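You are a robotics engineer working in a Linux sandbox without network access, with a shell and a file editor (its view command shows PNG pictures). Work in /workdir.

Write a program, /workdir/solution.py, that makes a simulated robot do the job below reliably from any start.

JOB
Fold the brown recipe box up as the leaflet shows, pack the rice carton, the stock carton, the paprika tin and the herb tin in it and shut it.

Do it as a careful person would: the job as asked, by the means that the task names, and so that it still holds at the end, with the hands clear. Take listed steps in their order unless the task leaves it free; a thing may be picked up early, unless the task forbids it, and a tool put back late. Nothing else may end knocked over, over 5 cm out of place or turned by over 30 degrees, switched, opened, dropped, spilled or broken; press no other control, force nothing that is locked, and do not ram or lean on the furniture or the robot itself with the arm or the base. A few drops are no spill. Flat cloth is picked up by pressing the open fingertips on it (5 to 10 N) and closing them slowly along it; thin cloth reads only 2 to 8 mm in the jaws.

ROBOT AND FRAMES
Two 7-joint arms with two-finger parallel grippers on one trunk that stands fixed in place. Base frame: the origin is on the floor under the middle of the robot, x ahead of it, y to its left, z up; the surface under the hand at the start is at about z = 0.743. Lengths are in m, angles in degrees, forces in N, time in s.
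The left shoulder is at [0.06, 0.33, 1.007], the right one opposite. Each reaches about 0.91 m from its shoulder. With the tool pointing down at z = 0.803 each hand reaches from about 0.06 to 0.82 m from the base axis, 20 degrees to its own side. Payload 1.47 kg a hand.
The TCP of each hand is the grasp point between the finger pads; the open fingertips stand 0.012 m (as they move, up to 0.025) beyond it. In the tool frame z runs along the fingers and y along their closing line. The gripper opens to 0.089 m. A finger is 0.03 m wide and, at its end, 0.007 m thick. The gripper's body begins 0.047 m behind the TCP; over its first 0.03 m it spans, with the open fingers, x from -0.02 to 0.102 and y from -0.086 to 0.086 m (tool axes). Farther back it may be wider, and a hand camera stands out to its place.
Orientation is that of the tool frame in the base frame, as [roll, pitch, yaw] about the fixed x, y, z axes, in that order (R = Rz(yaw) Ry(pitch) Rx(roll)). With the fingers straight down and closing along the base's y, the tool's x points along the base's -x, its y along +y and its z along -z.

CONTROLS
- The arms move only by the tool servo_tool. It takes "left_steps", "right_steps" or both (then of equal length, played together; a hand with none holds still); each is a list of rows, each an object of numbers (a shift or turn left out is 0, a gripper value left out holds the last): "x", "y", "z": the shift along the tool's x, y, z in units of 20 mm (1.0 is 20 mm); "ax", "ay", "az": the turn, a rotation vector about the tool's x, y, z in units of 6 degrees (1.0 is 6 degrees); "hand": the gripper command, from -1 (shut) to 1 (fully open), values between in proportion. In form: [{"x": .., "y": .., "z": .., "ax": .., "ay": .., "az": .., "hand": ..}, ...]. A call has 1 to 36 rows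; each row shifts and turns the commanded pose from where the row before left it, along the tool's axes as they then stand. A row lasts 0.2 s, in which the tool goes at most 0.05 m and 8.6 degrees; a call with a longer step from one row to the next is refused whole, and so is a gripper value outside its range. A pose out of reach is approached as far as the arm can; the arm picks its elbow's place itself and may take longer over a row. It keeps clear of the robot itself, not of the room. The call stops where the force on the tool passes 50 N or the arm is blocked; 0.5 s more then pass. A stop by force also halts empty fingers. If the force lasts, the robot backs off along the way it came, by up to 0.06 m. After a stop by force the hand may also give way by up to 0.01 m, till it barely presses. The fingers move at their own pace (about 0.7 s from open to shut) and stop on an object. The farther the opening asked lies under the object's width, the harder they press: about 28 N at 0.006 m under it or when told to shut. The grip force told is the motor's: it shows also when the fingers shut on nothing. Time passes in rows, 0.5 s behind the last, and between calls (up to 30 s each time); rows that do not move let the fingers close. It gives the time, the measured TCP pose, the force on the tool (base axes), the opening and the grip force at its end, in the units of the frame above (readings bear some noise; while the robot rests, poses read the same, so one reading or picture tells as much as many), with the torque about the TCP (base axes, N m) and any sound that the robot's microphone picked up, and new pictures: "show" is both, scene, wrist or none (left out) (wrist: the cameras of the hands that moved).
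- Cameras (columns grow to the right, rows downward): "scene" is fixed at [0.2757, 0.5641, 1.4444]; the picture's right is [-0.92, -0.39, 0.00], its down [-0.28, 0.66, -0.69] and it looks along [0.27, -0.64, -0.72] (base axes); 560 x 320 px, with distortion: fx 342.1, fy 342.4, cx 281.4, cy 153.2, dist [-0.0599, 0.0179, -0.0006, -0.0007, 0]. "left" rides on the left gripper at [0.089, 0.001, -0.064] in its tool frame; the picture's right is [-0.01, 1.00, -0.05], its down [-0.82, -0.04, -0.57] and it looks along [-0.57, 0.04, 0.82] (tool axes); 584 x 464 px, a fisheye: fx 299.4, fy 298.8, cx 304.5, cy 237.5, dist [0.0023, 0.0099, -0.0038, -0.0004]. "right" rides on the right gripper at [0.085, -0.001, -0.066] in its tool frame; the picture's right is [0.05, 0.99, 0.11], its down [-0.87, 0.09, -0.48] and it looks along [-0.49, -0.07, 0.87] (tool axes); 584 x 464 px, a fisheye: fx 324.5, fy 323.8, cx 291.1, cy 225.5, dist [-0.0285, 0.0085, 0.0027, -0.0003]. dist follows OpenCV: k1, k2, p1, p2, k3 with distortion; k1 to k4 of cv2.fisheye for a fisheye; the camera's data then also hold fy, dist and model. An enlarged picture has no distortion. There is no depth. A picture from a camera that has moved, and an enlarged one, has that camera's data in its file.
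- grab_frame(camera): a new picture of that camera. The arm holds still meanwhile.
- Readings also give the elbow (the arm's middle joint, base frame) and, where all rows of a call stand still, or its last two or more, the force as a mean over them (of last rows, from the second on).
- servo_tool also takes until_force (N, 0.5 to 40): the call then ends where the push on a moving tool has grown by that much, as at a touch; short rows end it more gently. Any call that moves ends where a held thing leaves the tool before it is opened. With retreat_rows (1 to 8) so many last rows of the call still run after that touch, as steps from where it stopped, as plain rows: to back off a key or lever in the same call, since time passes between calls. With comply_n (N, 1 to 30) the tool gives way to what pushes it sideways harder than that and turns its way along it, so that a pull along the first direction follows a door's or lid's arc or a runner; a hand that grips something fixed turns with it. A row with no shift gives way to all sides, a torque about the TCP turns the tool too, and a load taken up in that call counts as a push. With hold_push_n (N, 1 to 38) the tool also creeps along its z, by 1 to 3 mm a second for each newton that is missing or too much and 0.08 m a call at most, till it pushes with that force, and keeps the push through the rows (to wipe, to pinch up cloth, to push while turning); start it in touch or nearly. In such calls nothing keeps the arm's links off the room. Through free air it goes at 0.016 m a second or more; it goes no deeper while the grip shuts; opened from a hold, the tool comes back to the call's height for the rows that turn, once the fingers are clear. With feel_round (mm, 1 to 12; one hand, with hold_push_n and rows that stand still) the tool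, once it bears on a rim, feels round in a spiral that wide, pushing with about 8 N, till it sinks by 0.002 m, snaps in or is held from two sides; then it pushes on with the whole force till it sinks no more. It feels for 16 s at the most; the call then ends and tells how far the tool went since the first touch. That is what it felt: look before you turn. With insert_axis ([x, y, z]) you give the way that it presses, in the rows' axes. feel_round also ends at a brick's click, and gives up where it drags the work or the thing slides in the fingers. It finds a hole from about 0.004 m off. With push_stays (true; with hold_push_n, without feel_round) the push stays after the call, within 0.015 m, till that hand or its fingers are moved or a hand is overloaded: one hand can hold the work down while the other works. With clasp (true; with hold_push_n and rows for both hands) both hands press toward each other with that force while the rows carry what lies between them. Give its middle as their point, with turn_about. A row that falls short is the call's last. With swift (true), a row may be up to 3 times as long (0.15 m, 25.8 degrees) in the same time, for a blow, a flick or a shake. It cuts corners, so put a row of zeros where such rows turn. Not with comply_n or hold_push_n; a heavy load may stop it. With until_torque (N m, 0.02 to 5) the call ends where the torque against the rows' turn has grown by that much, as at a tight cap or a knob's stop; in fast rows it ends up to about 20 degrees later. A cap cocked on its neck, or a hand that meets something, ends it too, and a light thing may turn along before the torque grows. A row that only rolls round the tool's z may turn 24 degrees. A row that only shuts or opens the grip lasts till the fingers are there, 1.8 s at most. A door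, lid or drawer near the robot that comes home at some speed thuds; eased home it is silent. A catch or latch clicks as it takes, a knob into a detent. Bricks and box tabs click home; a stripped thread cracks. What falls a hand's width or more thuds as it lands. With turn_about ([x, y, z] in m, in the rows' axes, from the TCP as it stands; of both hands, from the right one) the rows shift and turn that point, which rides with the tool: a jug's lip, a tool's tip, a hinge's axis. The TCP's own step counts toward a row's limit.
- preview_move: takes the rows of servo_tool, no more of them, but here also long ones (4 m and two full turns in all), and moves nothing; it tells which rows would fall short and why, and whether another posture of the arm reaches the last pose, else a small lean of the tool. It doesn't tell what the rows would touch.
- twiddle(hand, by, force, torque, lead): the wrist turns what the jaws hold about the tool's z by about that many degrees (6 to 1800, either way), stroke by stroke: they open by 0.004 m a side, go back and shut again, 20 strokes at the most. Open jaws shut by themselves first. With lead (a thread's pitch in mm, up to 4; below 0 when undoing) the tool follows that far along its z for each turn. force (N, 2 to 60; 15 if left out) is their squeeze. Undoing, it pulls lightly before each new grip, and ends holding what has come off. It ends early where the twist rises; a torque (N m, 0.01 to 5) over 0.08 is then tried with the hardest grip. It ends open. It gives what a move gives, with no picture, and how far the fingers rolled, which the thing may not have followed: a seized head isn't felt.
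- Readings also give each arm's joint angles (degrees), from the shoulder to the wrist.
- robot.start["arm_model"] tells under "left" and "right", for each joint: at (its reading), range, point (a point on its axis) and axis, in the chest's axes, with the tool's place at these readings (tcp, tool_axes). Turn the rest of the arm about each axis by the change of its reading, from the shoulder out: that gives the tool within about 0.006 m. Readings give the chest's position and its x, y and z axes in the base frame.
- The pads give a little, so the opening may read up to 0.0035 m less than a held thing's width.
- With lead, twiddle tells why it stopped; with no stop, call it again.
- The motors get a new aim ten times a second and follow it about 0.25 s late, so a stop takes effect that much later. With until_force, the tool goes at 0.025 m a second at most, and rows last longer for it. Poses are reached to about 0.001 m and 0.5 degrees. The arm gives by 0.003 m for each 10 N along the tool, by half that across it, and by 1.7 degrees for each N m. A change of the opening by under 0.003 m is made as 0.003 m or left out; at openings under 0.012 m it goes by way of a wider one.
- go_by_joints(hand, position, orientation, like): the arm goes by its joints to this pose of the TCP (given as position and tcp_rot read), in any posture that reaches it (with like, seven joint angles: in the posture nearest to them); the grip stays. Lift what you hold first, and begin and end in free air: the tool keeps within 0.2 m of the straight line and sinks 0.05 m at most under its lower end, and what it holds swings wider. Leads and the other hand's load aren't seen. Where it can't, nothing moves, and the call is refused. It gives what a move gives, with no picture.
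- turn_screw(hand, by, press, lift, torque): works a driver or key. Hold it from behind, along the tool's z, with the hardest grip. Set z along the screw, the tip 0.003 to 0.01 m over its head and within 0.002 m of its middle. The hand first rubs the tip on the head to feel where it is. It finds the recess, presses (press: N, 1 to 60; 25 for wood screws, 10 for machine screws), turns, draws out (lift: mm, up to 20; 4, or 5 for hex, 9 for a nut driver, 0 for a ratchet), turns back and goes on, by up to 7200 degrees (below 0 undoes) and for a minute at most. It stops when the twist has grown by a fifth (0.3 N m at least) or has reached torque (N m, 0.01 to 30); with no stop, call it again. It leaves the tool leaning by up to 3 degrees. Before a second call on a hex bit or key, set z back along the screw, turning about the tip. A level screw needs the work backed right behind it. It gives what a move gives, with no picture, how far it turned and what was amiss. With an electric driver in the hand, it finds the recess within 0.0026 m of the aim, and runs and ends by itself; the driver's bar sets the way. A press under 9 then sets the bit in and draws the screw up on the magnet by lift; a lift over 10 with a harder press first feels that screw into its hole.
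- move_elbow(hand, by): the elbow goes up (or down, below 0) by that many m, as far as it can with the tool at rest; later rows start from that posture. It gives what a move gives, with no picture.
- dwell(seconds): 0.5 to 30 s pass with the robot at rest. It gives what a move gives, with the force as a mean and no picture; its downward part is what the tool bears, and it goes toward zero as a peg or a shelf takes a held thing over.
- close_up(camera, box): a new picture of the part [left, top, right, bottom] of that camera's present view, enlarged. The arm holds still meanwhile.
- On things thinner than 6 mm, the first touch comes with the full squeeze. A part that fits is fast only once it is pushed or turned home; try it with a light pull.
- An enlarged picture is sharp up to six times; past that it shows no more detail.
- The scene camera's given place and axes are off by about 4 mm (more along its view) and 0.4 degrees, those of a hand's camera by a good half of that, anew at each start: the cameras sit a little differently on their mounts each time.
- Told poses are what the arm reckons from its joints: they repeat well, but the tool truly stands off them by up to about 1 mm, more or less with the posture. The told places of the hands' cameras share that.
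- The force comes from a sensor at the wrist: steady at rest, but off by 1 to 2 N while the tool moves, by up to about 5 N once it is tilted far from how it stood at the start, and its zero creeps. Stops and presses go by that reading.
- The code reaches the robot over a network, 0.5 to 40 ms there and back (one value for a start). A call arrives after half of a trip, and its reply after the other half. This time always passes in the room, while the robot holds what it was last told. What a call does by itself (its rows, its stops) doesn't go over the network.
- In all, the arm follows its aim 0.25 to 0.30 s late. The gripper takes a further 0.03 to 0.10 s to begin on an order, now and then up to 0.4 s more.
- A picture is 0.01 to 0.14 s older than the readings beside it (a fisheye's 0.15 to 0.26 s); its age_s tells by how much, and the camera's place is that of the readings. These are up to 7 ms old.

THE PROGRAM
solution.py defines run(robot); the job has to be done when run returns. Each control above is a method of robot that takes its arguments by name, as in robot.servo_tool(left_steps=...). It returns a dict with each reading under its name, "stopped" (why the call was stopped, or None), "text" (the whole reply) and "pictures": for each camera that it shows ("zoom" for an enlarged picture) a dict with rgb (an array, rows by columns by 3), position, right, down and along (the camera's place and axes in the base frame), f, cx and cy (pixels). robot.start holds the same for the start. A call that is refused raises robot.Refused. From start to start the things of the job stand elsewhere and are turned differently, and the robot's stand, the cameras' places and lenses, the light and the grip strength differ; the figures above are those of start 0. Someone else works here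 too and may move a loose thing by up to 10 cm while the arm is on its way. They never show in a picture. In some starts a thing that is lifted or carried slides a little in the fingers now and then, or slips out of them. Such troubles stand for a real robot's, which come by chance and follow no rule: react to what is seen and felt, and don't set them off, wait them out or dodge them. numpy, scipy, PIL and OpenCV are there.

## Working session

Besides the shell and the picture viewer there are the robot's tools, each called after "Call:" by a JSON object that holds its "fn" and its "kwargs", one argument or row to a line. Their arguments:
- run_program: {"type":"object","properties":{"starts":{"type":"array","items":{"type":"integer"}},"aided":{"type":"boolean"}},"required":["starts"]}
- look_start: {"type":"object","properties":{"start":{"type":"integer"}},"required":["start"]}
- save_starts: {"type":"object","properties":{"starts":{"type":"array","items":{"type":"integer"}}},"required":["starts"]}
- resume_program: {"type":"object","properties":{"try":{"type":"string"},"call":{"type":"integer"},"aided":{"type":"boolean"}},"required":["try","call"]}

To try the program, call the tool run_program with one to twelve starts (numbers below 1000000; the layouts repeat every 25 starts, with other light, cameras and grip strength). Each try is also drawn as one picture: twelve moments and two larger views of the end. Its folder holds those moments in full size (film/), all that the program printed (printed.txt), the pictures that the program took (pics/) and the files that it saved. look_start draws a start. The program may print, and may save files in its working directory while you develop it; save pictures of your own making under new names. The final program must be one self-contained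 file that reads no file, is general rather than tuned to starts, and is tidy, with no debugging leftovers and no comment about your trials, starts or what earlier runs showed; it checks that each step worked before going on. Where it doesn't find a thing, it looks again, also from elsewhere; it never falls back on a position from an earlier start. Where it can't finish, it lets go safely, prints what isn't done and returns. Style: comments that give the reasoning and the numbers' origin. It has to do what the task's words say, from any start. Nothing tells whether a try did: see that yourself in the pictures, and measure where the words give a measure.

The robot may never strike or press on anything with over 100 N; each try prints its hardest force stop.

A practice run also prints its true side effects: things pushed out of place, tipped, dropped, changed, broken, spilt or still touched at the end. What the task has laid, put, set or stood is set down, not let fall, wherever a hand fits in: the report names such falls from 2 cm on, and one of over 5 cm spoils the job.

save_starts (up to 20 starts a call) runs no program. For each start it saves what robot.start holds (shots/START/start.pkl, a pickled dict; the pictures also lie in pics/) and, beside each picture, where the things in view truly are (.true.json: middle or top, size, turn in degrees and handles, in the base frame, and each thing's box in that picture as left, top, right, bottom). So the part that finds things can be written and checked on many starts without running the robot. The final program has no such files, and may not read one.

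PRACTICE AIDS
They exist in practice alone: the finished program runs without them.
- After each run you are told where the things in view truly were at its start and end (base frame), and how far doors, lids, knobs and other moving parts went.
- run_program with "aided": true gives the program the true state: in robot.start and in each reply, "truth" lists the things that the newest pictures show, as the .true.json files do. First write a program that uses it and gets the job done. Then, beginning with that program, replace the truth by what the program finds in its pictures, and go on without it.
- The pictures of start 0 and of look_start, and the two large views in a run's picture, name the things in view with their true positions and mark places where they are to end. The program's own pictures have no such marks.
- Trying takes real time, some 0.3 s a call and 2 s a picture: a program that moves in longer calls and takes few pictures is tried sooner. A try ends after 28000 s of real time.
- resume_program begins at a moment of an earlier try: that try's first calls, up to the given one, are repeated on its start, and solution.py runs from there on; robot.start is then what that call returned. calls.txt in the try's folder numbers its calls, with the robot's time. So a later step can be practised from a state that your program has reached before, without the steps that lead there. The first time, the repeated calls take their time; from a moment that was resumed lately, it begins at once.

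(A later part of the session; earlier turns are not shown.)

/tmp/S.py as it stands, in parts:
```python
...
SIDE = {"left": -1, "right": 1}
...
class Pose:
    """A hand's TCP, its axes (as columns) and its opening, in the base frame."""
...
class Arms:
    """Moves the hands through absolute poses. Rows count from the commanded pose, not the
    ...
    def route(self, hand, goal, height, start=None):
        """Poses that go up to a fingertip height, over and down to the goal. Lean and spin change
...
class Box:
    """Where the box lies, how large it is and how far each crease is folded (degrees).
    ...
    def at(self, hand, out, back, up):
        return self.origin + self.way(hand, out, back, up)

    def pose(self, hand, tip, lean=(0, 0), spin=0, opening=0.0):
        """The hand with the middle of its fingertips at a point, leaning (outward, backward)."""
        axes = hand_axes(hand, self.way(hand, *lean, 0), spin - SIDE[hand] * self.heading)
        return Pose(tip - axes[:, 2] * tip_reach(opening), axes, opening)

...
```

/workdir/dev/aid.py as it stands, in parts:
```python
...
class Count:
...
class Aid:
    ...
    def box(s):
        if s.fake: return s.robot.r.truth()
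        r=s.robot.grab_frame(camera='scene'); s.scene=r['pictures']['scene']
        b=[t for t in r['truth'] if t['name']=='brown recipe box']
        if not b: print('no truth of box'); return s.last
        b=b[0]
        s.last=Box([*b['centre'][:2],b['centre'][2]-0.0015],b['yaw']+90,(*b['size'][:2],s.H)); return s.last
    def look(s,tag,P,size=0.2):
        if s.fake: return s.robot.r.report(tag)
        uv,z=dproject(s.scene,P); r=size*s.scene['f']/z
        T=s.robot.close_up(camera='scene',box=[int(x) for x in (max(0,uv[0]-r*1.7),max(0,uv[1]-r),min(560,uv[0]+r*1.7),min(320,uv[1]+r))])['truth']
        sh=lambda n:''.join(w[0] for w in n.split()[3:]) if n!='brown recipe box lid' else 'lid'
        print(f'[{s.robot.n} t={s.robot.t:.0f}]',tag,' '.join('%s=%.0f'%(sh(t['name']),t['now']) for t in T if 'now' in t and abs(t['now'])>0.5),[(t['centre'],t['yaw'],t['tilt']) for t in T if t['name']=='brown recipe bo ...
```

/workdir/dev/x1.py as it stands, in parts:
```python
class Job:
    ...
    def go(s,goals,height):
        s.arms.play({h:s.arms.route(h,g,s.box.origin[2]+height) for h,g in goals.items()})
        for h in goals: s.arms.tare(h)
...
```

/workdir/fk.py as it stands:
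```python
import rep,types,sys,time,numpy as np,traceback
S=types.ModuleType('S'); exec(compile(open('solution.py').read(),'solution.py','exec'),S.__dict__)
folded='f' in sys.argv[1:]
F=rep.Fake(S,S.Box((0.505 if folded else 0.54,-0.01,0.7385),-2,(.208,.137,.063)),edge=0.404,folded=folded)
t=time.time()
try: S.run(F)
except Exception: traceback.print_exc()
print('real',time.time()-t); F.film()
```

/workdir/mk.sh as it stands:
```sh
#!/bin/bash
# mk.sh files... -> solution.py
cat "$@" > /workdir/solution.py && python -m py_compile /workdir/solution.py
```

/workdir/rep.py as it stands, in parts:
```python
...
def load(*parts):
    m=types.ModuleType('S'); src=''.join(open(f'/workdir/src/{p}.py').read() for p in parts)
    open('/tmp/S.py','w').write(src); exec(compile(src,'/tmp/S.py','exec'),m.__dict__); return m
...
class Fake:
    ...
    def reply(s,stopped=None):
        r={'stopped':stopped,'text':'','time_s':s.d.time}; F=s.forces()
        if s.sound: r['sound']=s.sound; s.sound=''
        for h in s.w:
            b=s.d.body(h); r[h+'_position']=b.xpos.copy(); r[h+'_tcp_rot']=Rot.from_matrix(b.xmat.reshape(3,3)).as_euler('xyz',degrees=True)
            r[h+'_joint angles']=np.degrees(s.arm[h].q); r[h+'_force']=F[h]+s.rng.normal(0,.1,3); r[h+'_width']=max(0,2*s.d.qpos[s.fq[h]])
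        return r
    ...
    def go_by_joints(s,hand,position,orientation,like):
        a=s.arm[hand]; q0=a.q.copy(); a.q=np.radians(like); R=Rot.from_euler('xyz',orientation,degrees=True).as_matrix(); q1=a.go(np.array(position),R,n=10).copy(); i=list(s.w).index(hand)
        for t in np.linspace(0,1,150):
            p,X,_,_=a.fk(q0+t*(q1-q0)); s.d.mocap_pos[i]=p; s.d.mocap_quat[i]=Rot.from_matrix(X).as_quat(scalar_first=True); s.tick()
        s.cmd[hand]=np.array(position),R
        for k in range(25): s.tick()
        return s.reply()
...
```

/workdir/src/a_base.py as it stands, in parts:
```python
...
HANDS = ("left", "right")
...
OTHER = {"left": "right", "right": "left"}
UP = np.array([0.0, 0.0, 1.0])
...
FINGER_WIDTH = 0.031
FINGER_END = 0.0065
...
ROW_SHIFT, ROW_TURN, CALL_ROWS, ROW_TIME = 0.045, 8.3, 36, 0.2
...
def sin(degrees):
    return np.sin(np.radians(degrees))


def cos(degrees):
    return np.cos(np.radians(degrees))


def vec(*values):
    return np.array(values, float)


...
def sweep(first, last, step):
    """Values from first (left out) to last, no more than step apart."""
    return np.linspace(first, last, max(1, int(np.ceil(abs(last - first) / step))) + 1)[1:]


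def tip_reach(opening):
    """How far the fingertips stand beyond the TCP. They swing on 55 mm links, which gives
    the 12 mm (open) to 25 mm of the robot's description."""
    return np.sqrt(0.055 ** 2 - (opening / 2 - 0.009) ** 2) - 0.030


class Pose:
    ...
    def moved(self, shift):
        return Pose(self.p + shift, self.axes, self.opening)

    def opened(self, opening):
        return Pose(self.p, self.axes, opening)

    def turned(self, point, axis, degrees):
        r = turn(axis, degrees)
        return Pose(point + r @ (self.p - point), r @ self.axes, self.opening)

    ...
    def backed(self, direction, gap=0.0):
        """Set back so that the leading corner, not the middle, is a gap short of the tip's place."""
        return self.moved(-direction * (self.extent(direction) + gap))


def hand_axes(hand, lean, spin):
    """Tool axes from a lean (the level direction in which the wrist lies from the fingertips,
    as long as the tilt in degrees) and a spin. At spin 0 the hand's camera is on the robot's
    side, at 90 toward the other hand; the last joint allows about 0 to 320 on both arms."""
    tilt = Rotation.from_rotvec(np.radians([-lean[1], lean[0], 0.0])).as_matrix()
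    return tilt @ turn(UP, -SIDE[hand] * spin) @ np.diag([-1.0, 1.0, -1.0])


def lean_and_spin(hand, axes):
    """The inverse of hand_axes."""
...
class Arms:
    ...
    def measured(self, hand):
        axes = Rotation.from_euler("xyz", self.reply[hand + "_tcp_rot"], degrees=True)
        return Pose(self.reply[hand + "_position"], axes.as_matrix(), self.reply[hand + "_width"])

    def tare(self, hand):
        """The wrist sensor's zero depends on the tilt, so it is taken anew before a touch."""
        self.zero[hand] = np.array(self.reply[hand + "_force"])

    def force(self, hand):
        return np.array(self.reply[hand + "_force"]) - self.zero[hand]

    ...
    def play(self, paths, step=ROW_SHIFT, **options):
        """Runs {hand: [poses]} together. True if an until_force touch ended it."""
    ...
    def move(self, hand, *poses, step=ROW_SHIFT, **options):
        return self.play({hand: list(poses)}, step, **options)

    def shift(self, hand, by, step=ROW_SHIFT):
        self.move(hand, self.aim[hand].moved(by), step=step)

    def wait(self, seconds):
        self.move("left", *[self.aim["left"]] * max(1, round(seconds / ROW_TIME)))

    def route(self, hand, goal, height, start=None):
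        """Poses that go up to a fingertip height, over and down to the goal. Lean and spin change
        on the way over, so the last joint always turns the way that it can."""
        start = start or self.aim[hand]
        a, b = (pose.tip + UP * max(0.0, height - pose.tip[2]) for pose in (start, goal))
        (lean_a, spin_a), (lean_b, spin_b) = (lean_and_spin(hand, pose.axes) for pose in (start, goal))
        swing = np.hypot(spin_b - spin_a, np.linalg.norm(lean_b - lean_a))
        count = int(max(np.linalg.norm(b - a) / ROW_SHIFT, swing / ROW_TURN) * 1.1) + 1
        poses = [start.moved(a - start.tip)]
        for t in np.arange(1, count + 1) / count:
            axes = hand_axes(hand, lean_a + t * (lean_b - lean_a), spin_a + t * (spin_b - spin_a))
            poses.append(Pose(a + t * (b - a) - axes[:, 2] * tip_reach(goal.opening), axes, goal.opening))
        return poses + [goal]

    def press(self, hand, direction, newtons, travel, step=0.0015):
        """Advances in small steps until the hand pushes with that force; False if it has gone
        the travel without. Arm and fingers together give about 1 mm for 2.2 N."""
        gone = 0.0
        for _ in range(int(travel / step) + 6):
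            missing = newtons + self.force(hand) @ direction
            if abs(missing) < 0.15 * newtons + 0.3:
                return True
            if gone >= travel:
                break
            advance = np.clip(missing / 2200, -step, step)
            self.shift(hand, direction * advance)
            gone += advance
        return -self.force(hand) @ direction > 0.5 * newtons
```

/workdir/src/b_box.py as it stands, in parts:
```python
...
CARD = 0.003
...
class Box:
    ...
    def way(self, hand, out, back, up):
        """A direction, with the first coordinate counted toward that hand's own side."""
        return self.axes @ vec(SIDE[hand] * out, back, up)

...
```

```bash
cd /workdir && cat > /tmp/t.py <<'E'
import sys; sys.path.insert(0,'/workdir')
import rep,kin,numpy as np,types
np.set_printoptions(precision=0,suppress=True,linewidth=200)
S=rep.load('a_base','b_box')
def sim(h,seq,show=True):
    a=kin.Arm(h,[10*-S.SIDE[h] if h=='left' else 30,-10,0,115,0,55,-75]); b=S.Box((0,0,.74),0,(1,1,1)); cur=b.pose(h,b.at(h,.25,.45,.2),(0,0),90); a.go(cur.p,cur.axes,n=10); out=[]
    if show: print(h,'home',np.degrees(a.q))
    for g in seq+[cur]:
        mg=999;rate=0;base=9
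        path=S.Arms.route(None,h,g,.80,cur); path=path[:-1]+[S.Pose(path[-2].p+(g.p-path[-2].p)*t,g.axes,0) for t in(.5,1)]
        for p in path:
            q0=a.q.copy(); a.go(p.p,p.axes); mg=min(mg,np.degrees(np.minimum(a.q-a.lim[:,0],a.lim[:,1]-a.q)).min()); rate=max(rate,np.degrees(abs(a.q-q0).max()))
            P=a.fk(a.q)[2]; base=min(base,min(np.hypot(*(x[:2]-P[0][:2])) for x in (P[5],P[6])))
        cur=g; out.append(f'{np.degrees(a.q)} m{mg:.0f} r{rate:.0f} b{base*100:.0f}')
    return ' | '.join(out)
sim('left',[]);sim('right',[])
for h in ('right','left'):
  for e in (.30,.42):
    for y in (0,.14):
        B=S.Box((e+.0865,y*S.SIDE[h],.74),0,(.208,.137,.063))
        print(h,e,y,sim(h,[B.pose(h,B.at(h,.03,-.139,-.012),(0,0),0),B.pose(h,B.at(h,.03,-.038,.012),(25,-46),40)],0))
        print('        ',sim(h,[B.pose(h,B.at(h,.04,-.135,-.03),(12,-25),20),B.pose(h,B.at(h,.04,-.05,.04),(12,-25),20)],0))
E
python /tmp/t.py
```

```text
left home [ 11. -13.   0. 131.   0.  62. -79.]
right home [ 21. -14.  -9. 131.  -2.  62. -76.]
right 0.3 0 [  51.    6.    6.  153.   -2.   21. -121.] m28 r8 b27 | [-46. -75. 115. 166. -12. -56. -21.] m11 r31 b19 | [-113.  -45.   91.  102. -134.  -81.   59.] m11 r28 b19
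         [-45. -35. 112. 168. -26. -25. -57.] m8 r40 b17 | [-39. -16.  84. 162. -40.  -9. -71.] m9 r70 b18 | [ 17. -13.  -5. 131.  -1.  62. -77.] m17 r33 b22
right 0.3 0.14 [  53.   24.   13.  127.  -10.   31. -106.] m41 r5 b30 | [  71.   22.   -6.  134. -126.   34.   47.] m44 r22 b35 | [ 67. -22. -50. 131. -18.  65. -63.] m25 r31 b25
         [ 41.  25.  27. 135. -92.  28.  -9.] m26 r18 b25 | [ 32.  17.  26. 133. -74.  22. -37.] m40 r28 b34 | [  6. -13.   5. 131.   1.  62. -80.] m32 r20 b28
right 0.42 0 [  41.   17.    3.  137.   -2.   26. -134.] m40 r6 b32 | [  34.   18.    4.  140. -164.   32.   60.] m11 r56 b30 | [  67.   41.  -85.  102. -138.  -78.   63.] m13 r74 b34
         [   9.   21.   29.  142. -122.   16.   -6.] m22 r37 b24 | [ 10.  14.  19. 138. -83.   5. -51.] m28 r47 b28 | [-17. -15.  27. 131.   8.  62. -85.] m32 r30 b29
right 0.42 0.14 [  46.   32.   10.  113.   -9.   36. -119.] m47 r5 b32 | [110.  70. -67. 131. -24. -38. -24.] m48 r24 b37 | [ 70. -23. -53. 131. -20.  65. -62.] m33 r25 b29
         [ 53.  29.  -1. 125. -87.  11. -24.] m35 r15 b29 | [ 42.  24.   4. 122. -57.  13. -61.] m49 r28 b38 | [  7. -13.   4. 131.   1.  62. -79.] m42 r12 b32
left 0.3 0 [  41.    7.   16.  153.   -5.   21. -118.] m28 r8 b27 | [-54. -62. 123. 167.   1. -55. -41.] m10 r24 b17 | [ 57. -18. -42. 131. -14.  63. -67.] m8 r54 b17
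         [-47. -32. 116. 169. -17. -24. -65.] m8 r37 b17 | [-37. -15.  86. 164. -22.  -9. -85.] m8 r67 b18 | [  6. -13.   5. 131.   1.  62. -80.] m17 r28 b22
left 0.3 0.14 [  45.   25.   21.  126.  -17.   31. -101.] m41 r5 b30 | [  61.   22.    4.  135. -126.   37.   44.] m44 r21 b35 | [ 58. -18. -43. 131. -14.  63. -67.] m25 r35 b25
         [ 30.  29.  39. 135. -95.  34. -10.] m26 r22 b25 | [ 19.  20.  40. 133. -78.  26. -35.] m41 r27 b34 | [ -8. -14.  19. 131.   5.  62. -83.] m32 r25 b28
left 0.42 0 [  32.   17.   12.  137.   -8.   26. -130.] m41 r6 b32 | [  27.   19.   11.  141. -163.   33.   57.] m12 r50 b30 | [ 70. -23. -53. 131. -20.  65. -61.] m14 r95 b26
         [ -13.   27.   50.  144. -119.   25.  -16.] m22 r44 b24 | [-17.  19.  46. 138. -89.  13. -49.] m28 r44 b28 | [-104.   27.  123.  130.  -24.   67.  -58.] m33 r41 b30
left 0.42 0.14 [  38.   33.   18.  112.  -16.   37. -114.] m47 r5 b32 | [  64.   31.  -14.  119. -141.   23.   53.] m34 r41 b40 | [ 63. -20. -47. 131. -16.  64. -65.] m33 r43 b29
         [ 43.  30.  10. 125. -90.  16. -23.] m35 r17 b29 | [ 33.  25.  13. 121. -63.  16. -58.] m49 r27 b38 | [ -3. -14.  14. 131.   4.  62. -81.] m42 r14 b32
```

```bash
cd /workdir && python - <<'E'
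s=open('/tmp/t.py').read()
i=s.index("for h in ('right','left'):")
s=s[:i].replace("out.append(f'{np.degrees(a.q)} m{mg:.0f} r{rate:.0f} b{base*100:.0f}')","out.append((np.degrees(a.q),mg,rate,base))").replace("return ' | '.join(out)","return f'{out[len(out)//2-1][0]} end {out[-1][0]} m{min(o[1] for o in out):.0f} r{max(o[2] for o in out):.0f} b{min(o[3] for o in out)*100:.0f}'")
open('/tmp/kk.py','w').write(s)
E
cat > /tmp/t.py <<'E'
exec(open('/tmp/kk.py').read())
h='right'
for lean,via in (((0,-46),(-15,-10)),((0,-30),(-15,-10)),((-10,-44),(-15,-10))):
  print(lean,via)
  for e in (.29,.35,.42):
    for y in (-.03,.06,.14):
        B=S.Box((e+.0865,y*S.SIDE[h],.74),0,(.208,.137,.063)); v=B.pose(h,B.at(h,.03,-.038,.06),via,20)
        print(' ',e,y,sim(h,[v,B.pose(h,B.at(h,.03,-.038,.012),lean,20),v],0))
for lean,via in (((-10,-22),(-15,0)),((-20,-20),(-15,0))):
  print('front',lean,via)
  for e in (.29,.35,.42):
    for y in (-.03,.06,.14):
        B=S.Box((e+.0865,y*S.SIDE[h],.74),0,(.208,.137,.063)); v=B.pose(h,B.at(h,.04,-.1,.06),via,20)
        print(' ',e,y,sim(h,[v,B.pose(h,B.at(h,.04,-.145,-.03),lean,20),B.pose(h,B.at(h,.04,-.05,.04),lean,20),v],0))
E
python /tmp/t.py
```

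```text
left home [ 11. -13.   0. 131.   0.  62. -79.]
right home [ 21. -14.  -9. 131.  -2.  62. -76.]
(0, -46) (-15, -10)
  0.29 -0.03 [  42.    8.   19.  154. -101.   42.   -6.] end [ 21. -13.  -9. 131.  -2.  62. -76.] m24 r14 b26
  0.29 0.06 [ 58.  18.  10. 139. -89.  45. -13.] end [ 21. -14.  -9. 131.  -2.  62. -76.] m39 r12 b31
  0.29 0.14 [ 67.  27.   5. 125. -80.  46. -20.] end [ 21. -14.  -9. 131.  -2.  62. -76.] m46 r10 b32
  0.35 -0.03 [  44.   12.    7.  148. -108.   37.   -8.] end [ 22. -14.  -9. 131.  -2.  62. -76.] m30 r15 b29
  0.35 0.06 [ 58.  21.   2. 135. -94.  39. -16.] end [ 22. -14. -10. 131.  -3.  62. -76.] m44 r13 b32
  0.35 0.14 [ 66.  29.  -1. 121. -82.  40. -24.] end [ 22. -14.  -9. 131.  -2.  62. -76.] m48 r11 b32
  0.42 -0.03 [  47.   18.   -5.  139. -114.   30.  -10.] end [ 22. -14. -10. 131.  -3.  62. -76.] m40 r18 b32
  0.42 0.06 [ 58.  26.  -8. 127. -97.  31. -19.] end [ 22. -14. -10. 131.  -3.  62. -76.] m49 r15 b32
  0.42 0.14 [ 66.  34. -10. 114. -82.  33. -29.] end [ 22. -14.  -9. 131.  -2.  62. -76.] m49 r13 b32
(0, -30) (-15, -10)
  0.29 -0.03 [ 35.   4.  13. 153. -85.  23. -31.] end [ 21. -13.  -9. 131.  -2.  62. -77.] m25 r20 b26
  0.29 0.06 [ 51.  14.   8. 139. -72.  29. -37.] end [ 21. -14.  -9. 131.  -2.  62. -76.] m40 r12 b31
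  0.29 0.14 [ 59.  24.   7. 125. -62.  34. -42.] end [ 21. -13.  -9. 131.  -2.  62. -76.] m46 r10 b32
  0.35 -0.03 [ 38.  10.   3. 145. -87.  20. -37.] end [ 21. -14.  -9. 131.  -2.  62. -76.] m32 r17 b30
  0.35 0.06 [ 50.  18.   1. 133. -71.  25. -43.] end [ 21. -14.  -9. 131.  -2.  62. -76.] m46 r13 b32
  0.35 0.14 [ 57.  27.   2. 120. -60.  30. -49.] end [ 21. -13.  -9. 131.  -2.  62. -76.] m48 r10 b32
  0.42 -0.03 [ 42.  17.  -9. 136. -83.  14. -46.] end [ 22. -14.  -9. 131.  -3.  62. -76.] m42 r18 b32
  0.42 0.06 [ 50.  24.  -6. 125. -66.  20. -54.] end [ 21. -14.  -9. 131.  -2.  62. -76.] m49 r13 b32
  0.42 0.14 [ 55.  32.  -3. 112. -55.  27. -60.] end [ 21. -13.  -9. 131.  -2.  62. -76.] m49 r10 b32
(-10, -44) (-15, -10)
  0.29 -0.03 [ 47.  11.  17. 149. -84.  47. -21.] end [ 21. -14.  -9. 131.  -2.  62. -76.] m29 r12 b28
  0.29 0.06 [ 60.  21.  11. 133. -74.  51. -27.] end [ 21. -14.  -9. 131.  -2.  62. -76.] m43 r10 b31
  0.29 0.14 [ 68.  31.   7. 117. -67.  54. -34.] end [ 21. -14.  -9. 131.  -2.  62. -76.] m46 r9 b32
  0.35 -0.03 [ 48.  14.   7. 144. -90.  42. -25.] end [ 22. -14.  -9. 131.  -2.  62. -76.] m35 r13 b31
  0.35 0.06 [ 59.  24.   3. 129. -78.  46. -31.] end [ 22. -14.  -9. 131.  -2.  62. -76.] m46 r11 b32
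  0.35 0.14 [ 67.  33.   1. 114. -68.  49. -38.] end [ 21. -14.  -9. 131.  -2.  62. -76.] m48 r9 b32
  0.42 -0.03 [ 50.  20.  -4. 135. -93.  36. -29.] end [ 22. -14. -10. 131.  -3.  62. -76.] m43 r14 b32
  0.42 0.06 [ 59.  28.  -6. 122. -78.  39. -37.] end [ 22. -14.  -9. 131.  -3.  62. -76.] m49 r12 b32
  0.42 0.14 [ 65.  37.  -6. 107. -67.  43. -45.] end [ 21. -14.  -9. 131.  -2.  62. -76.] m49 r10 b32
front (-10, -22) (-15, 0)
  0.29 -0.03 [ 43.   9.  24. 155. -61.  32. -37.] end [ 16. -13.  -4. 131.  -1.  62. -78.] m22 r32 b24
  0.29 0.06 [ 58.  19.  15. 139. -52.  38. -42.] end [ 19. -13.  -7. 131.  -2.  62. -77.] m41 r16 b31
  0.29 0.14 [ 65.  29.  13. 123. -45.  44. -46.] end [ 20. -13.  -8. 131.  -2.  62. -77.] m45 r12 b32
  0.35 -0.03 [ 43.  12.  13. 151. -65.  30. -43.] end [ 17. -13.  -5. 131.  -1.  62. -77.] m26 r27 b26
  0.35 0.06 [ 56.  21.   9. 136. -53.  35. -48.] end [ 20. -13.  -7. 131.  -2.  62. -77.] m44 r15 b32
  0.35 0.14 [ 62.  30.   8. 120. -45.  42. -53.] end [ 20. -13.  -8. 131.  -2.  62. -77.] m47 r12 b32
  0.42 -0.03 [ 44.  16.   3. 144. -65.  26. -52.] end [ 18. -13.  -6. 131.  -2.  62. -77.] m34 r22 b30
  0.42 0.06 [ 54.  25.   3. 130. -52.  33. -57.] end [ 20. -13.  -8. 131.  -2.  62. -77.] m49 r14 b32
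  0.42 0.14 [ 59.  33.   4. 114. -44.  40. -61.] end [ 20. -13.  -8. 131.  -2.  62. -77.] m49 r11 b32
front (-20, -20) (-15, 0)
  0.29 -0.03 [ 51.  14.  19. 147. -47.  43. -48.] end [ 18. -13.  -6. 131.  -2.  62. -77.] m32 r18 b29
  0.29 0.06 [ 61.  25.  15. 130. -41.  50. -51.] end [ 20. -13.  -8. 131.  -2.  62. -77.] m42 r13 b31
  0.29 0.14 [ 66.  35.  14. 112. -37.  58. -54.] end [ 20. -13.  -8. 131.  -2.  62. -77.] m45 r11 b32
  0.35 -0.03 [ 49.  16.  12. 144. -50.  41. -54.] end [ 19. -13.  -7. 131.  -2.  62. -77.] m36 r17 b31
  0.35 0.06 [ 58.  26.  10. 127. -43.  48. -57.] end [ 20. -13.  -8. 131.  -2.  62. -77.] m46 r13 b32
  0.35 0.14 [ 64.  36.  10. 109. -38.  56. -60.] end [ 20. -13.  -8. 131.  -2.  62. -77.] m47 r11 b32
  0.42 -0.03 [ 48.  20.   4. 137. -52.  39. -62.] end [ 19. -13.  -7. 131.  -2.  62. -77.] m42 r15 b32
  0.42 0.06 [ 56.  30.   5. 121. -43.  47. -65.] end [ 20. -13.  -8. 131.  -2.  62. -77.] m49 r12 b32
  0.42 0.14 [ 60.  39.   6. 103. -38.  55. -68.] end [ 20. -13.  -8. 131.  -2.  62. -77.] m49 r10 b32
```

```bash
cd /workdir
python - <<'E'
s=open('src/a_base.py').read()
i=s.index("    def route("); j=s.index("    def press(")
s=s[:i]+'''    def route(self, hand, goal, height, start=None):
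        """Poses that go up to a fingertip height, over and down to the goal. Lean and spin change
        on the way over, so the last joint always turns the way that it can. A hand that leans
        toward its own shoulder lines up with the forearm, where the wrist flips; so the way to
        and from a lean toward the robot bulges toward the other arm."""
        start = start or self.aim[hand]
        a, b = (pose.tip + UP * max(0.0, height - pose.tip[2]) for pose in (start, goal))
        (lean_a, spin_a), (lean_b, spin_b) = (lean_and_spin(hand, pose.axes) for pose in (start, goal))
        around = any(lean[0] < -12 and SIDE[hand] * lean[1] > -12 for lean in (lean_a, lean_b))
        bulge = vec(0, SIDE[hand] * 15) * (around and np.linalg.norm(lean_b - lean_a) > 15)
        swing = np.hypot(spin_b - spin_a, np.linalg.norm(lean_b - lean_a) + 2 * np.linalg.norm(bulge))
        count = int(max(np.linalg.norm(b - a) / ROW_SHIFT, swing / ROW_TURN) * 1.1) + 1
        poses = [start.moved(a - start.tip)]
        for t in np.arange(1, count + 1) / count:
            lean = lean_a + t * (lean_b - lean_a) + 4 * t * (1 - t) * bulge
            axes = hand_axes(hand, lean, spin_a + t * (spin_b - spin_a))
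            poses.append(Pose(a + t * (b - a) - axes[:, 2] * tip_reach(goal.opening), axes, goal.opening))
        return poses + [goal]

    def reseat(self, hand, pose):
        """Goes to a pose in the posture that all later moves count on: elbow up and a little
        outward, wrist not flipped, last joint far from its ends."""
        orientation = Rotation.from_matrix(pose.axes).as_euler("xyz", degrees=True)
        self.reply = self.robot.go_by_joints(hand=hand, position=pose.p.tolist(), orientation=orientation.tolist(),
                                             like=[20, -15, -5, 130, -2, 62, -78])
        self.aim[hand] = pose.opened(self.aim[hand].opening)

'''+s[j:]
open('src/a_base.py','w').write(s)
E
cat > dev/x2.py <<'E'
class Job:
    def __init__(s, robot):
        s.robot=robot; s.arms=Arms(robot); s.aid=Aid(robot); s.box=s.aid.box(); s.look=s.aid.look
    def say(s,hand,tag=''):
        B=s.box; print(s.robot.n,tag,hand[0],B.axes.T@(s.arms.measured(hand).tip-B.origin)*1000,'F',B.axes.T@s.arms.force(hand),'w %.1f'%(s.arms.measured(hand).opening*1000))
    def find(s):
        s.box=s.aid.box(); return s.box
    def hover(s,hand,out,back,lean,spin,up=CARD):
        return s.box.pose(hand,s.box.at(hand,out,back,up),lean,spin).backed(-UP,0.004)
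    def go(s,goals,height):
        s.arms.play({h:s.arms.route(h,g,s.box.origin[2]+height) for h,g in goals.items()})
        for h in goals: s.arms.tare(h)
    def home(s,hand):
        return Pose(vec(0.45,-SIDE[hand]*0.27,0.97),hand_axes(hand,(0,0),90),0.0)
    def aside(s,hand,spin=90):
        return s.box.pose(hand,s.box.at(hand,0.2,-0.03,0.12),(0,0),spin)
    def slide(s,target,heading):
        A,B=s.arms,s.box
        s.go({h:s.hover(h,B.length/2+B.height/2,0,(0,0),40) for h in HANDS},0.1)
        for h in HANDS: A.press(h,-UP,14,0.015,0.006)
        A.play({h:[A.aim[h].turned(B.origin,UP,t*(heading-B.heading)+1e-9).moved(t*(target-B.origin)) for t in sweep(0,1,0.1)] for h in HANDS})
        A.play({h:[A.aim[h].moved(UP*0.02)] for h in HANDS})
        s.find(); print('slid',s.box.origin*1000,s.box.heading,'target',target*1000)
    def back_wall(s,hand,hold=25):
        A,B=s.arms,s.box; L,W,H=B.size; other=OTHER[hand]
        wing=L/2-0.0112+0.85*H; r=H+0.62*W
        def under(a):
            p=B.pose(hand,B.at(hand,wing-0.04,W/2+r*cos(a),r*sin(a)),(72,0),100)
            return p.backed(B.way(hand,0,-sin(a),cos(a)))
        out=B.way(hand,0.06,0,0)
        s.go({other:s.hover(other,0.03,-W/2-H+0.009-FINGER_WIDTH/2,(0,0),0),hand:under(28).moved(out)},0.06)
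        A.shift(other,-UP*0.019,step=0.003); s.say(other,'seesaw'); s.look('seesaw',B.origin,0.25)
        A.move(hand,under(28)); A.shift(other,UP*0.03,step=0.005)
        s.go({other:s.hover(other,0.03,-0.034,(0,-46),25,0.025)},0.05)
        A.shift(other,-UP*0.024,step=0.008); A.press(other,-UP,32,0.025,0.008); s.say(other,'hold'); s.look('hold',B.origin,0.25)
        A.move(hand,*[under(b) for b in sweep(28,138,7)]); s.say(hand,'138'); s.look('138',B.origin,0.2)
        for i in range(hold//15): A.wait(14); s.say(hand,'held')
        A.move(hand,*[under(b) for b in sweep(138,65,8)],under(65).moved(out)); s.look('back',B.origin,0.2)
        s.go({other:s.aside(other,20),hand:s.aside(hand)},0.06)
    def front_wall(s,hand,hold=25):
        A,B=s.arms,s.find(); L,W,H=B.size; other=OTHER[hand]
        def below(a):
            """the wall's edge rests on the fingers' narrow side, and slides toward the tip"""
            r=np.interp(a,(60,110),(H,H-0.012)); depth=np.interp(a,(0,60,110),(0.030,0.016,0.0))
            p=B.pose(hand,B.at(hand,0.055,-W/2-r*cos(a)-CARD/2*sin(a),CARD/2+r*sin(a)-CARD/2*cos(a)),(-5,-28),0)
            return p.moved(p.axes@vec(FINGER_WIDTH/2,0,depth))
        s.go({other:s.hover(other,0.06,0.02,(20,10),270),hand:below(0).moved(B.way(hand,0,-0.025,0))},0.05)
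        A.press(other,-UP,30,0.02,0.008)
        A.move(hand,below(0).moved(B.way(hand,0,-0.004,0))); A.press(hand,B.axes[:,1],2.0,0.01,0.002); s.say(hand,'edge')
        off=A.aim[hand].p-below(0).p; print('off',off*1000); a0=0
        for a in (20,60,110,134):
            A.move(hand,*[below(b).moved(off) for b in sweep(a0,a,8)]); a0=a; s.say(hand,str(a)); s.look(str(a),B.at(hand,0,-W/2,0.03),0.13)
        for i in range(hold//30):
            A.wait(28); s.say(hand,'held')
            A.move(hand,*[below(b).moved(off) for b in sweep(134,62,12)]); s.look('rest',B.at(hand,0,-W/2,0.03),0.13)
            A.move(hand,*[below(b).moved(off) for b in sweep(62,134,12)])
        A.move(hand,*[below(b).moved(off) for b in sweep(134,62,12)],below(62).moved(B.way(hand,0,-0.015,0)))
        s.go({other:s.aside(other,180),hand:s.aside(hand)},0.1); s.look('front',B.origin,0.2)
    def grip(s,hand):
        A,B=s.arms,s.find(); L,W,H=B.size
        p=B.pose(hand,B.at(hand,L/2-0.06,-W/2,H-0.03),(0,0),270,0.0)
        s.go({hand:p.moved(B.way(hand,0,-0.008,0)).opened(0.045)},0.1)
        A.move(hand,p.opened(0.02),p); A.wait(0.4); s.say(hand,'pinch')
        A.press(hand,-UP,10,0.008,0.004); s.say(hand,'down')
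    def let_go(s,hand):
        A=s.arms; A.press(hand,-UP,1,0.01,0.006); A.move(hand,A.aim[hand].opened(0.045)); s.go({hand:s.aside(hand).opened(0.045)},0.1)
    def ears(s,hand):
        A,B=s.arms,s.find(); L,W,H=B.size
        def behind(t,a,r=0.047,h=0.032):
            wall=72 if t>0 else 90
            up=B.way(hand,0,t*cos(wall),sin(wall)); inward=B.way(hand,0,-t*sin(wall),cos(wall)); out=B.way(hand,1,0,0)
            p=B.at(hand,L/2-0.0035,t*W/2,CARD/2)+h*up+r*(out*cos(a)+inward*sin(a)); k=max(0,t)*np.clip((a-60)/90,0,1)
            return B.pose(hand,p,(48-40*k,-8*k),80-70*k).backed(inward*cos(a)-out*sin(a),CARD/2)
        o=B.way(hand,0.05,0,0)
        s.go({hand:behind(-1,-20).moved(o)},0.10)
        for t in (-1,1):
            A.move(hand,behind(t,-20).moved(o),*[behind(t,a) for a in sweep(-35,166,15)]); s.say(hand,'166')
            s.look('ear',B.at(hand,L/2,t*W/2,0.03),0.1)
            A.move(hand,*[behind(t,a) for a in sweep(166,60,20)],behind(t,60).moved(o))
        s.look('ears',B.at(hand,L/2,0,0.03),0.12)
    def side(s,hand,front):
        A,B=s.arms,s.find(); L,W,H=B.size; other=OTHER[hand]
        hinge=B.at(hand,L/2,0,CARD/2); d=0.038; gap=0.05; o=B.way(hand,1,0,0)
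        def rise(a):
            k=np.clip((88-a)/45,0,1)
            p=B.pose(hand,hinge+(H+0.007+d)*B.way(hand,cos(a),0,sin(a))+B.way(hand,0,-0.025*k,0),(48*k,0),90*k,gap*(1-k))
            n=B.way(hand,-sin(a),0,cos(a)); return p.backed(n,CARD/2)
        def over(a):
            b=min(90,a*0.8)
            q=hinge+UP*H+0.007*B.way(hand,-sin(b),0,cos(b))+d*B.way(hand,-sin(a),0,cos(a))+CARD/2*B.way(hand,cos(a),0,sin(a))
            q=q+o*FINGER_END*np.clip((90-a)/60,0,1.3)
            g=gap if a<90 else min(gap,(hinge-q)@o+CARD/2+np.interp(a,(90,120),(0.004,0.0)))
            return B.pose(hand,q+o*g/2,(0,0),0,g)
        s.go({hand:rise(14).moved(o*0.055+UP*0.02)},0.04)
        down=A.aim[other]; A.press(other,-UP,1,0.01,0.006); level=A.aim[other]; u=B.axes[:,0]
        tip=lambda k:level.turned(B.at(hand,0,-W/2,0),u,(90-front)*k).turned(B.at(hand,0,W/2,0),u,-32*k)
        A.move(other,*[tip(k) for k in sweep(0,1,0.12)]); s.look('tipped',hinge+UP*0.04,0.15)
        A.move(hand,rise(14).moved(o*0.035),rise(14)); s.say(hand,'under')
        A.play({other:[tip(k) for k in sweep(1,0,0.12)]+[down]}); s.say(hand,'set'); s.say(other,'set'); s.look('set',hinge+UP*0.04,0.15)
        a0=14
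        for a in (43,90):
            A.move(hand,*[rise(b) for b in sweep(a0,a,6)]); a0=a; s.say(hand,'up%d'%a); s.look('up',hinge+UP*0.04,0.1)
        a0=0
        for a in (45,90,120,150,170,180):
            A.move(hand,*[over(b) for b in sweep(a0,a,8)]); a0=a; s.say(hand,str(a)); s.look(str(a),hinge+UP*0.04,0.1)
        A.move(hand,A.aim[hand].opened(0.0)); s.say(hand,'shut'); s.look('shut',hinge+UP*0.04,0.1)
        A.move(hand,A.aim[hand].opened(0.03)); A.shift(hand,UP*0.08); s.look('free',hinge+UP*0.04,0.1)
E
cat > dev/r3.py <<'E'
def run(robot):
    robot=Count(robot); J=Job(robot); A=J.arms
    for h in HANDS: A.reseat(h,J.home(h)); print(A.reply[h+'_joint angles'],A.reply[h+'_position'])
    J.slide(vec(0.404+J.box.width/2+J.box.height-0.045-0.005,0,J.box.origin[2]),0.0)
    n=1 if J.aid.fake else 3
    J.back_wall('left',30*n); J.front_wall('right',30*n)
    J.grip('left'); J.ears('right'); J.go({'right':J.aside('right')},0.1); J.let_go('left')
    J.grip('right'); J.ears('left'); J.side('left',76)
E
./mk.sh src/a_base.py src/b_box.py dev/aid.py dev/x2.py dev/r3.py; Q=1 python fk.py 2>&1 | cut -c1-200 | grep -A2 -E '^\[|Error' | grep -E '^(\[|  |.*Error)'
```

```text
[ 17.4 -14.5  -8.1 131.4  -2.3  62.9 -79.4] [0.4 0.3 1. ]
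[ 17.4 -14.5  -8.1 131.4  -2.3  62.9 -79.4] [ 0.4 -0.3  1. ]
[seesaw] t=16 [483.1  -0.7] -0.1 tilt15 front=-5 back=-2
    touch L.pad/lo:20.4 R.pad/ro:17.3 R.pad/front:2.5 | near 
    q [ -13   61    9   73   65   79 -122] [  37   15    9  140   -5   25 -130]
[hold] t=23 [486.1  -3.4] -1.4 tilt0 back=24 lid=8 lw=8
    touch R.pad/front:2.2 L.pad/lw:3.0 L.link/lw:0.4 R.pad/floor:31.2 | near L.link/lw:0
    q [  -9   60   11   75   67   73 -121] [  51   21   -5  136 -109   32   -5]
[138] t=27 [486.   -3.4] -1.4 tilt0 back=135 lid=4 lw=8
    touch R.pad/floor:33.5 L.pad/lw:4.8 R.mic/lid:2.6 R.mic/tuck:0.3 | near L.link/lw:0 R.mic/lid:-0 R.mic/tuck:-0
    q [ -15   19   14  136   78   71 -142] [  51   21   -5  136 -109   32   -5]
[back] t=58 [483.1  -1.2] 0.7 tilt0 back=78
    touch R.pad/floor:33.5 R.mic/lid:3.1 L.pad/lw:4.8 L.link/lw:0.9 | near L.link/lw:-0 R.mic/lid:-0 R.mic/tuck:-0
    q [ -16   40   10   96   67   78 -125] [  51   21   -5  136 -109   32   -5]
[20] t=72 [483.4  -1.1] 0.8 tilt0 front=18 back=75
    touch R.pad/floor:31.0 L.pad/floor:27.6 L.kn/back:1.6 R.pad/front:3.1 | near L.body/lw:2 L.kn/lw:3 R.link/front:7 L.cam/lw:0 L.body/lid:1 L.kn/lid:1 L.body/back:2 L.kn/back:-0 L.body/lbe:2
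    q [ 20  30   4 116  32  41  88] [ 47  11   2 148 -79  25 -58]
[60] t=73 [484.5  -1.6] 1.3 tilt0 front=57 back=75
    touch L.pad/floor:27.5 R.pad/front:5.7 L.kn/back:0.3 | near L.body/lid:1 L.body/lw:2 L.body/lbe:3 L.kn/back:0 L.kn/lid:1 L.kn/lw:5 L.body/back:2
    q [ 20  30   4 116  32  41  88] [ 45   5   2 148 -67  26 -73]
[110] t=74 [486.2  -2.1] 2.2 tilt0 front=104 back=76
    touch L.pad/floor:27.3 R.pad/front:5.0 L.kn/back:0.5 | near L.body/back:2 L.body/lid:1 L.body/lw:2 L.body/lbe:3 L.kn/back:-0 L.kn/lid:1 L.kn/lw:5
    q [ 20  30   4 116  32  41  88] [ 42   7   0 143 -64  24 -80]
[134] t=75 [486.5  -2.2] 2.4 tilt0 front=128 back=76
    touch L.pad/floor:27.1 R.pad/front:4.8 L.kn/back:0.3 | near L.body/back:1 L.body/lid:1 L.body/lw:2 L.body/lbe:3 L.kn/back:-0 L.kn/lid:1 L.kn/lw:6
    q [ 20  30   4 116  32  41  88] [ 41  11  -1 140 -67  23 -79]
[rest] t=106 [494.9  -4.5] 6.7 tilt0 front=73 back=77
    touch L.pad/floor:27.3 R.pad/front:4.5 L.kn/back:0.3 | near L.body/lid:1 L.body/lw:1 L.body/lbe:3 L.kn/back:-0 L.kn/lid:0 L.kn/lw:6 L.body/back:1 L.wrist/lid:-24
    q [ 20  30   4 116  32  41  88] [ 45   5   2 148 -66  26 -74]
[front] t=113 [495.2  -4.5] 6.8 tilt0 front=72 back=77
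    touch L.pad/floor:27.2 R.pad/front:5.1 | near L.body/back:2 L.body/lid:2 L.body/lw:2 L.body/lbe:5 L.kn/back:1 L.kn/lid:1
    q [ 16  -4   2 137   0  48  19] [ 32  -4 -14 136  -1  48 -72]
[ear] t=124 [494.6  -3.2] 6.8 tilt0 front=90 back=77 rfe=165
    touch L.pad/front:54.4 R.pad/rfe:2.7 R.link/front:1.1 | near right/J.7:12 R.link/rfe:2 R.link/front:1
    q [ 28  17  11 128  -6  35 140] [  34   22  -20  131   78   57 -154]
[ear] t=131 [498.7   3.6] 11.1 tilt0 front=89 back=68 rw=106 rfe=81 rbe=143
    touch L.pad/front:67.8 R.link/front:1.1 R.pad/rfe:1.6 R.pad/rbe:20.2 R.cam/rw:0.3 R.body/rw:14.7 R.kn/rw:6.2 R.mic/rw:2.1 | near right/J.7:3 L.link/front:7 R.body/rw:-0 R.kn/rw:-0 R.cam/rw:-0 R.mi
    q [ 28  17  11 128  -6  35 140] [  55   28  -28  116   32   32 -172]
[ears] t=134 [495.   -2.7] 7.0 tilt0 front=90 back=76 rw=65 rfe=81 rbe=72
    touch L.pad/front:54.3 R.mic/rw:1.2 R.pad/rbe:2.4 | near right/J.7:3 L.link/front:7 R.mic/rw:-0
    q [ 28  17  11 128  -6  35 140] [  20   36  -27  109   67   74 -152]
[ear] t=156 [499.4  -3.9] 6.3 tilt0 front=90 back=77 lfe=165 rw=65 rfe=81 rbe=70
    touch L.pad/front:48.0 R.pad/front:54.3 L.pad/lfe:1.7 L.link/front:1.2 | near left/J.7:13 L.link/front:2 L.link/lfe:3
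    q [  33   16  -12  138   93   44 -154] [ 68  19 -31 129  16  36 108]
[ear] t=163 [504.9  -9.2] 2.1 tilt0 front=89 back=66 lw=105 lfe=81 lbe=143 rw=65 rfe=81 rbe=70
    touch L.link/front:1.2 R.pad/front:57.2 L.pad/lfe:1.6 L.cam/lw:1.1 L.pad/lbe:2.8 L.body/lw:7.8 L.kn/lw:6.5 L.mic/lw:1.5 | near left/J.7:15 L.body/lw:-0 L.kn/lw:-0 R.link/front:7 L.cam/lw:-0 L.mic/
    q [  53   25  -25  120   25   28 -153] [ 68  19 -31 129  16  36 108]
[ears] t=166 [499.8  -3.7] 6.2 tilt0 front=90 back=77 lw=65 lfe=81 lbe=72 rw=65 rfe=81 rbe=70
    touch R.pad/front:79.2 L.mic/lw:0.9 L.pad/lbe:1.8 | near left/J.7:15 L.body/lw:5 L.mic/lw:-0 L.kn/lw:4 R.link/front:6
    q [  19   24  -23  127   74   60 -152] [ 68  19 -31 129  16  36 108]
[tipped] t=170 [510.7  -2.4] 6.3 tilt32 front=76 back=72 lw=65 lfe=81 lbe=70 rw=65 rfe=81 rbe=70
    touch R.pad/front:59.7 | near R.link/front:6
    q [  14   17  -29  140   68   62 -152] [ 56  28 -30 100  21  74 102]
[set] t=173 [500.3  -3.5] 5.8 tilt1 front=90 back=77 lo=12 lt=7 li=6 lw=65 lfe=81 lbe=70 rw=65 rfe=81 rbe=70
    touch R.pad/front:83.2 L.link/li:2.3 L.pad/li:1.3 | near L.link/li:-0 R.link/front:6
    q [  19   19  -24  140   77   58 -153] [ 68  19 -31 129  16  36 108]
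[up] t=174 [500.2  -3. ] 6.1 tilt1 front=90 back=77 lo=36 lt=5 li=4 lw=65 lfe=87 lbe=70 rw=65 rfe=81 rbe=70
    touch R.pad/front:48.1 L.pad/li:1.5 | near R.link/front:6
    q [  22   10  -24  142   72   56 -143] [ 68  19 -31 129  16  36 108]
[up] t=178 [498.8  -4. ] 6.6 tilt1 front=91 back=73 lo=88 lt=6 li=5 lw=89 lfe=89 lbe=89 rw=65 rfe=81 rbe=70
    touch R.pad/front:80.8 L.pad/li:2.7 | near R.link/front:6
    q [  38    7  -13  125    2   48 -150] [ 68  19 -31 129  16  36 108]
[45] t=179 [499.2  -5.2] 6.2 tilt1 front=91 back=73 lo=91 lt=32 li=10 lw=65 lfe=90 lbe=95 rw=65 rfe=81 rbe=70
    touch R.pad/front:48.0 L.pad/li:6.2 | near R.link/front:6
    q [  40   11  -12  122    3   47 -148] [ 68  19 -31 129  16  36 108]
[90] t=180 [499.4  -5.2] 6.2 tilt0 front=90 back=78 lo=91 lt=62 li=26 lw=65 lfe=90 lbe=101 rw=65 rfe=81 rbe=70
    touch R.pad/front:48.0 L.pad/li:4.3 | near L.mic/lw:5 R.link/front:6
    q [  40   16  -11  121    4   43 -147] [ 68  19 -31 129  16  36 108]
[120] t=182 [499.6  -4.6] 6.2 tilt0 front=90 back=84 lo=89 lt=80 li=39 lw=63 lfe=89 lbe=92 rw=65 rfe=81 rbe=70
    touch R.pad/front:48.0 L.pad/li:5.8 L.mic/lw:0.3 L.pad/lo:0.8 | near L.mic/lw:0 R.link/front:6
    q [  40   19  -10  122    5   40 -147] [ 68  19 -31 129  16  36 108]
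[150] t=183 [499.7  -4.4] 6.2 tilt0 front=90 back=86 lo=90 lt=98 li=50 lw=50 lfe=89 lbe=89 rw=65 rfe=81 rbe=70
    touch R.pad/front:48.0 L.mic/lw:1.8 L.pad/lo:2.2 L.pad/li:4.1 | near L.mic/lw:-0 R.link/front:6
    q [  40   20  -10  123    6   38 -148] [ 68  19 -31 129  16  36 108]
[170] t=183 [499.9  -4.3] 6.2 tilt0 front=90 back=86 lid=-2 lo=90 lt=98 li=69 lw=42 lfe=89 lbe=89 rw=65 rfe=81 rbe=70
    touch R.pad/front:48.0 L.mic/lw:1.7 L.pad/lo:3.8 L.pad/li:5.4 | near L.link/lo:8 L.link/lt:7 R.link/front:6 L.mic/lw:-0
    q [  39   20  -10  124    6   37 -149] [ 68  19 -31 129  16  36 108]
[180] t=184 [500.   -4.2] 6.2 tilt0 front=90 back=85 lid=-2 lo=90 lt=90 li=90 lw=43 lfe=89 lbe=89 rw=65 rfe=81 rbe=70
    touch R.pad/front:48.0 L.mic/lw:1.2 L.pad/lo:8.7 L.pad/li:10.7 | near L.mic/lw:-0 L.link/lo:6 L.link/lt:5 L.link/li:6 R.link/front:6
    q [  39   20  -10  124    6   37 -149] [ 68  19 -31 129  16  36 108]
[shut] t=185 [500.   -3.9] 6.2 tilt0 front=90 back=85 lid=-2 lo=90 lt=90 li=90 lw=42 lfe=89 lbe=89 rw=65 rfe=81 rbe=70
    touch R.pad/front:48.1 L.mic/lw:1.3 L.pad/lo:23.7 L.pad/li:24.1 | near L.mic/lw:-0 L.link/lo:5 L.link/lt:4 L.link/li:5 R.link/front:6
    q [  39   20  -10  124    6   37 -149] [ 68  19 -31 129  16  36 108]
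[free] t=186 [500.1  -3.7] 6.4 tilt0 front=89 back=85 lo=90 lt=90 li=90 lw=63 lfe=89 lbe=89 rw=65 rfe=81 rbe=70
    touch R.pad/front:49.3 L.mic/lw:1.3 L.pad/lo:22.2 L.pad/li:24.1 | near L.mic/lw:-0 R.link/front:6
    q [  40   11  -12  121    3   49 -147] [ 68  19 -31 129  16  36 108]
```

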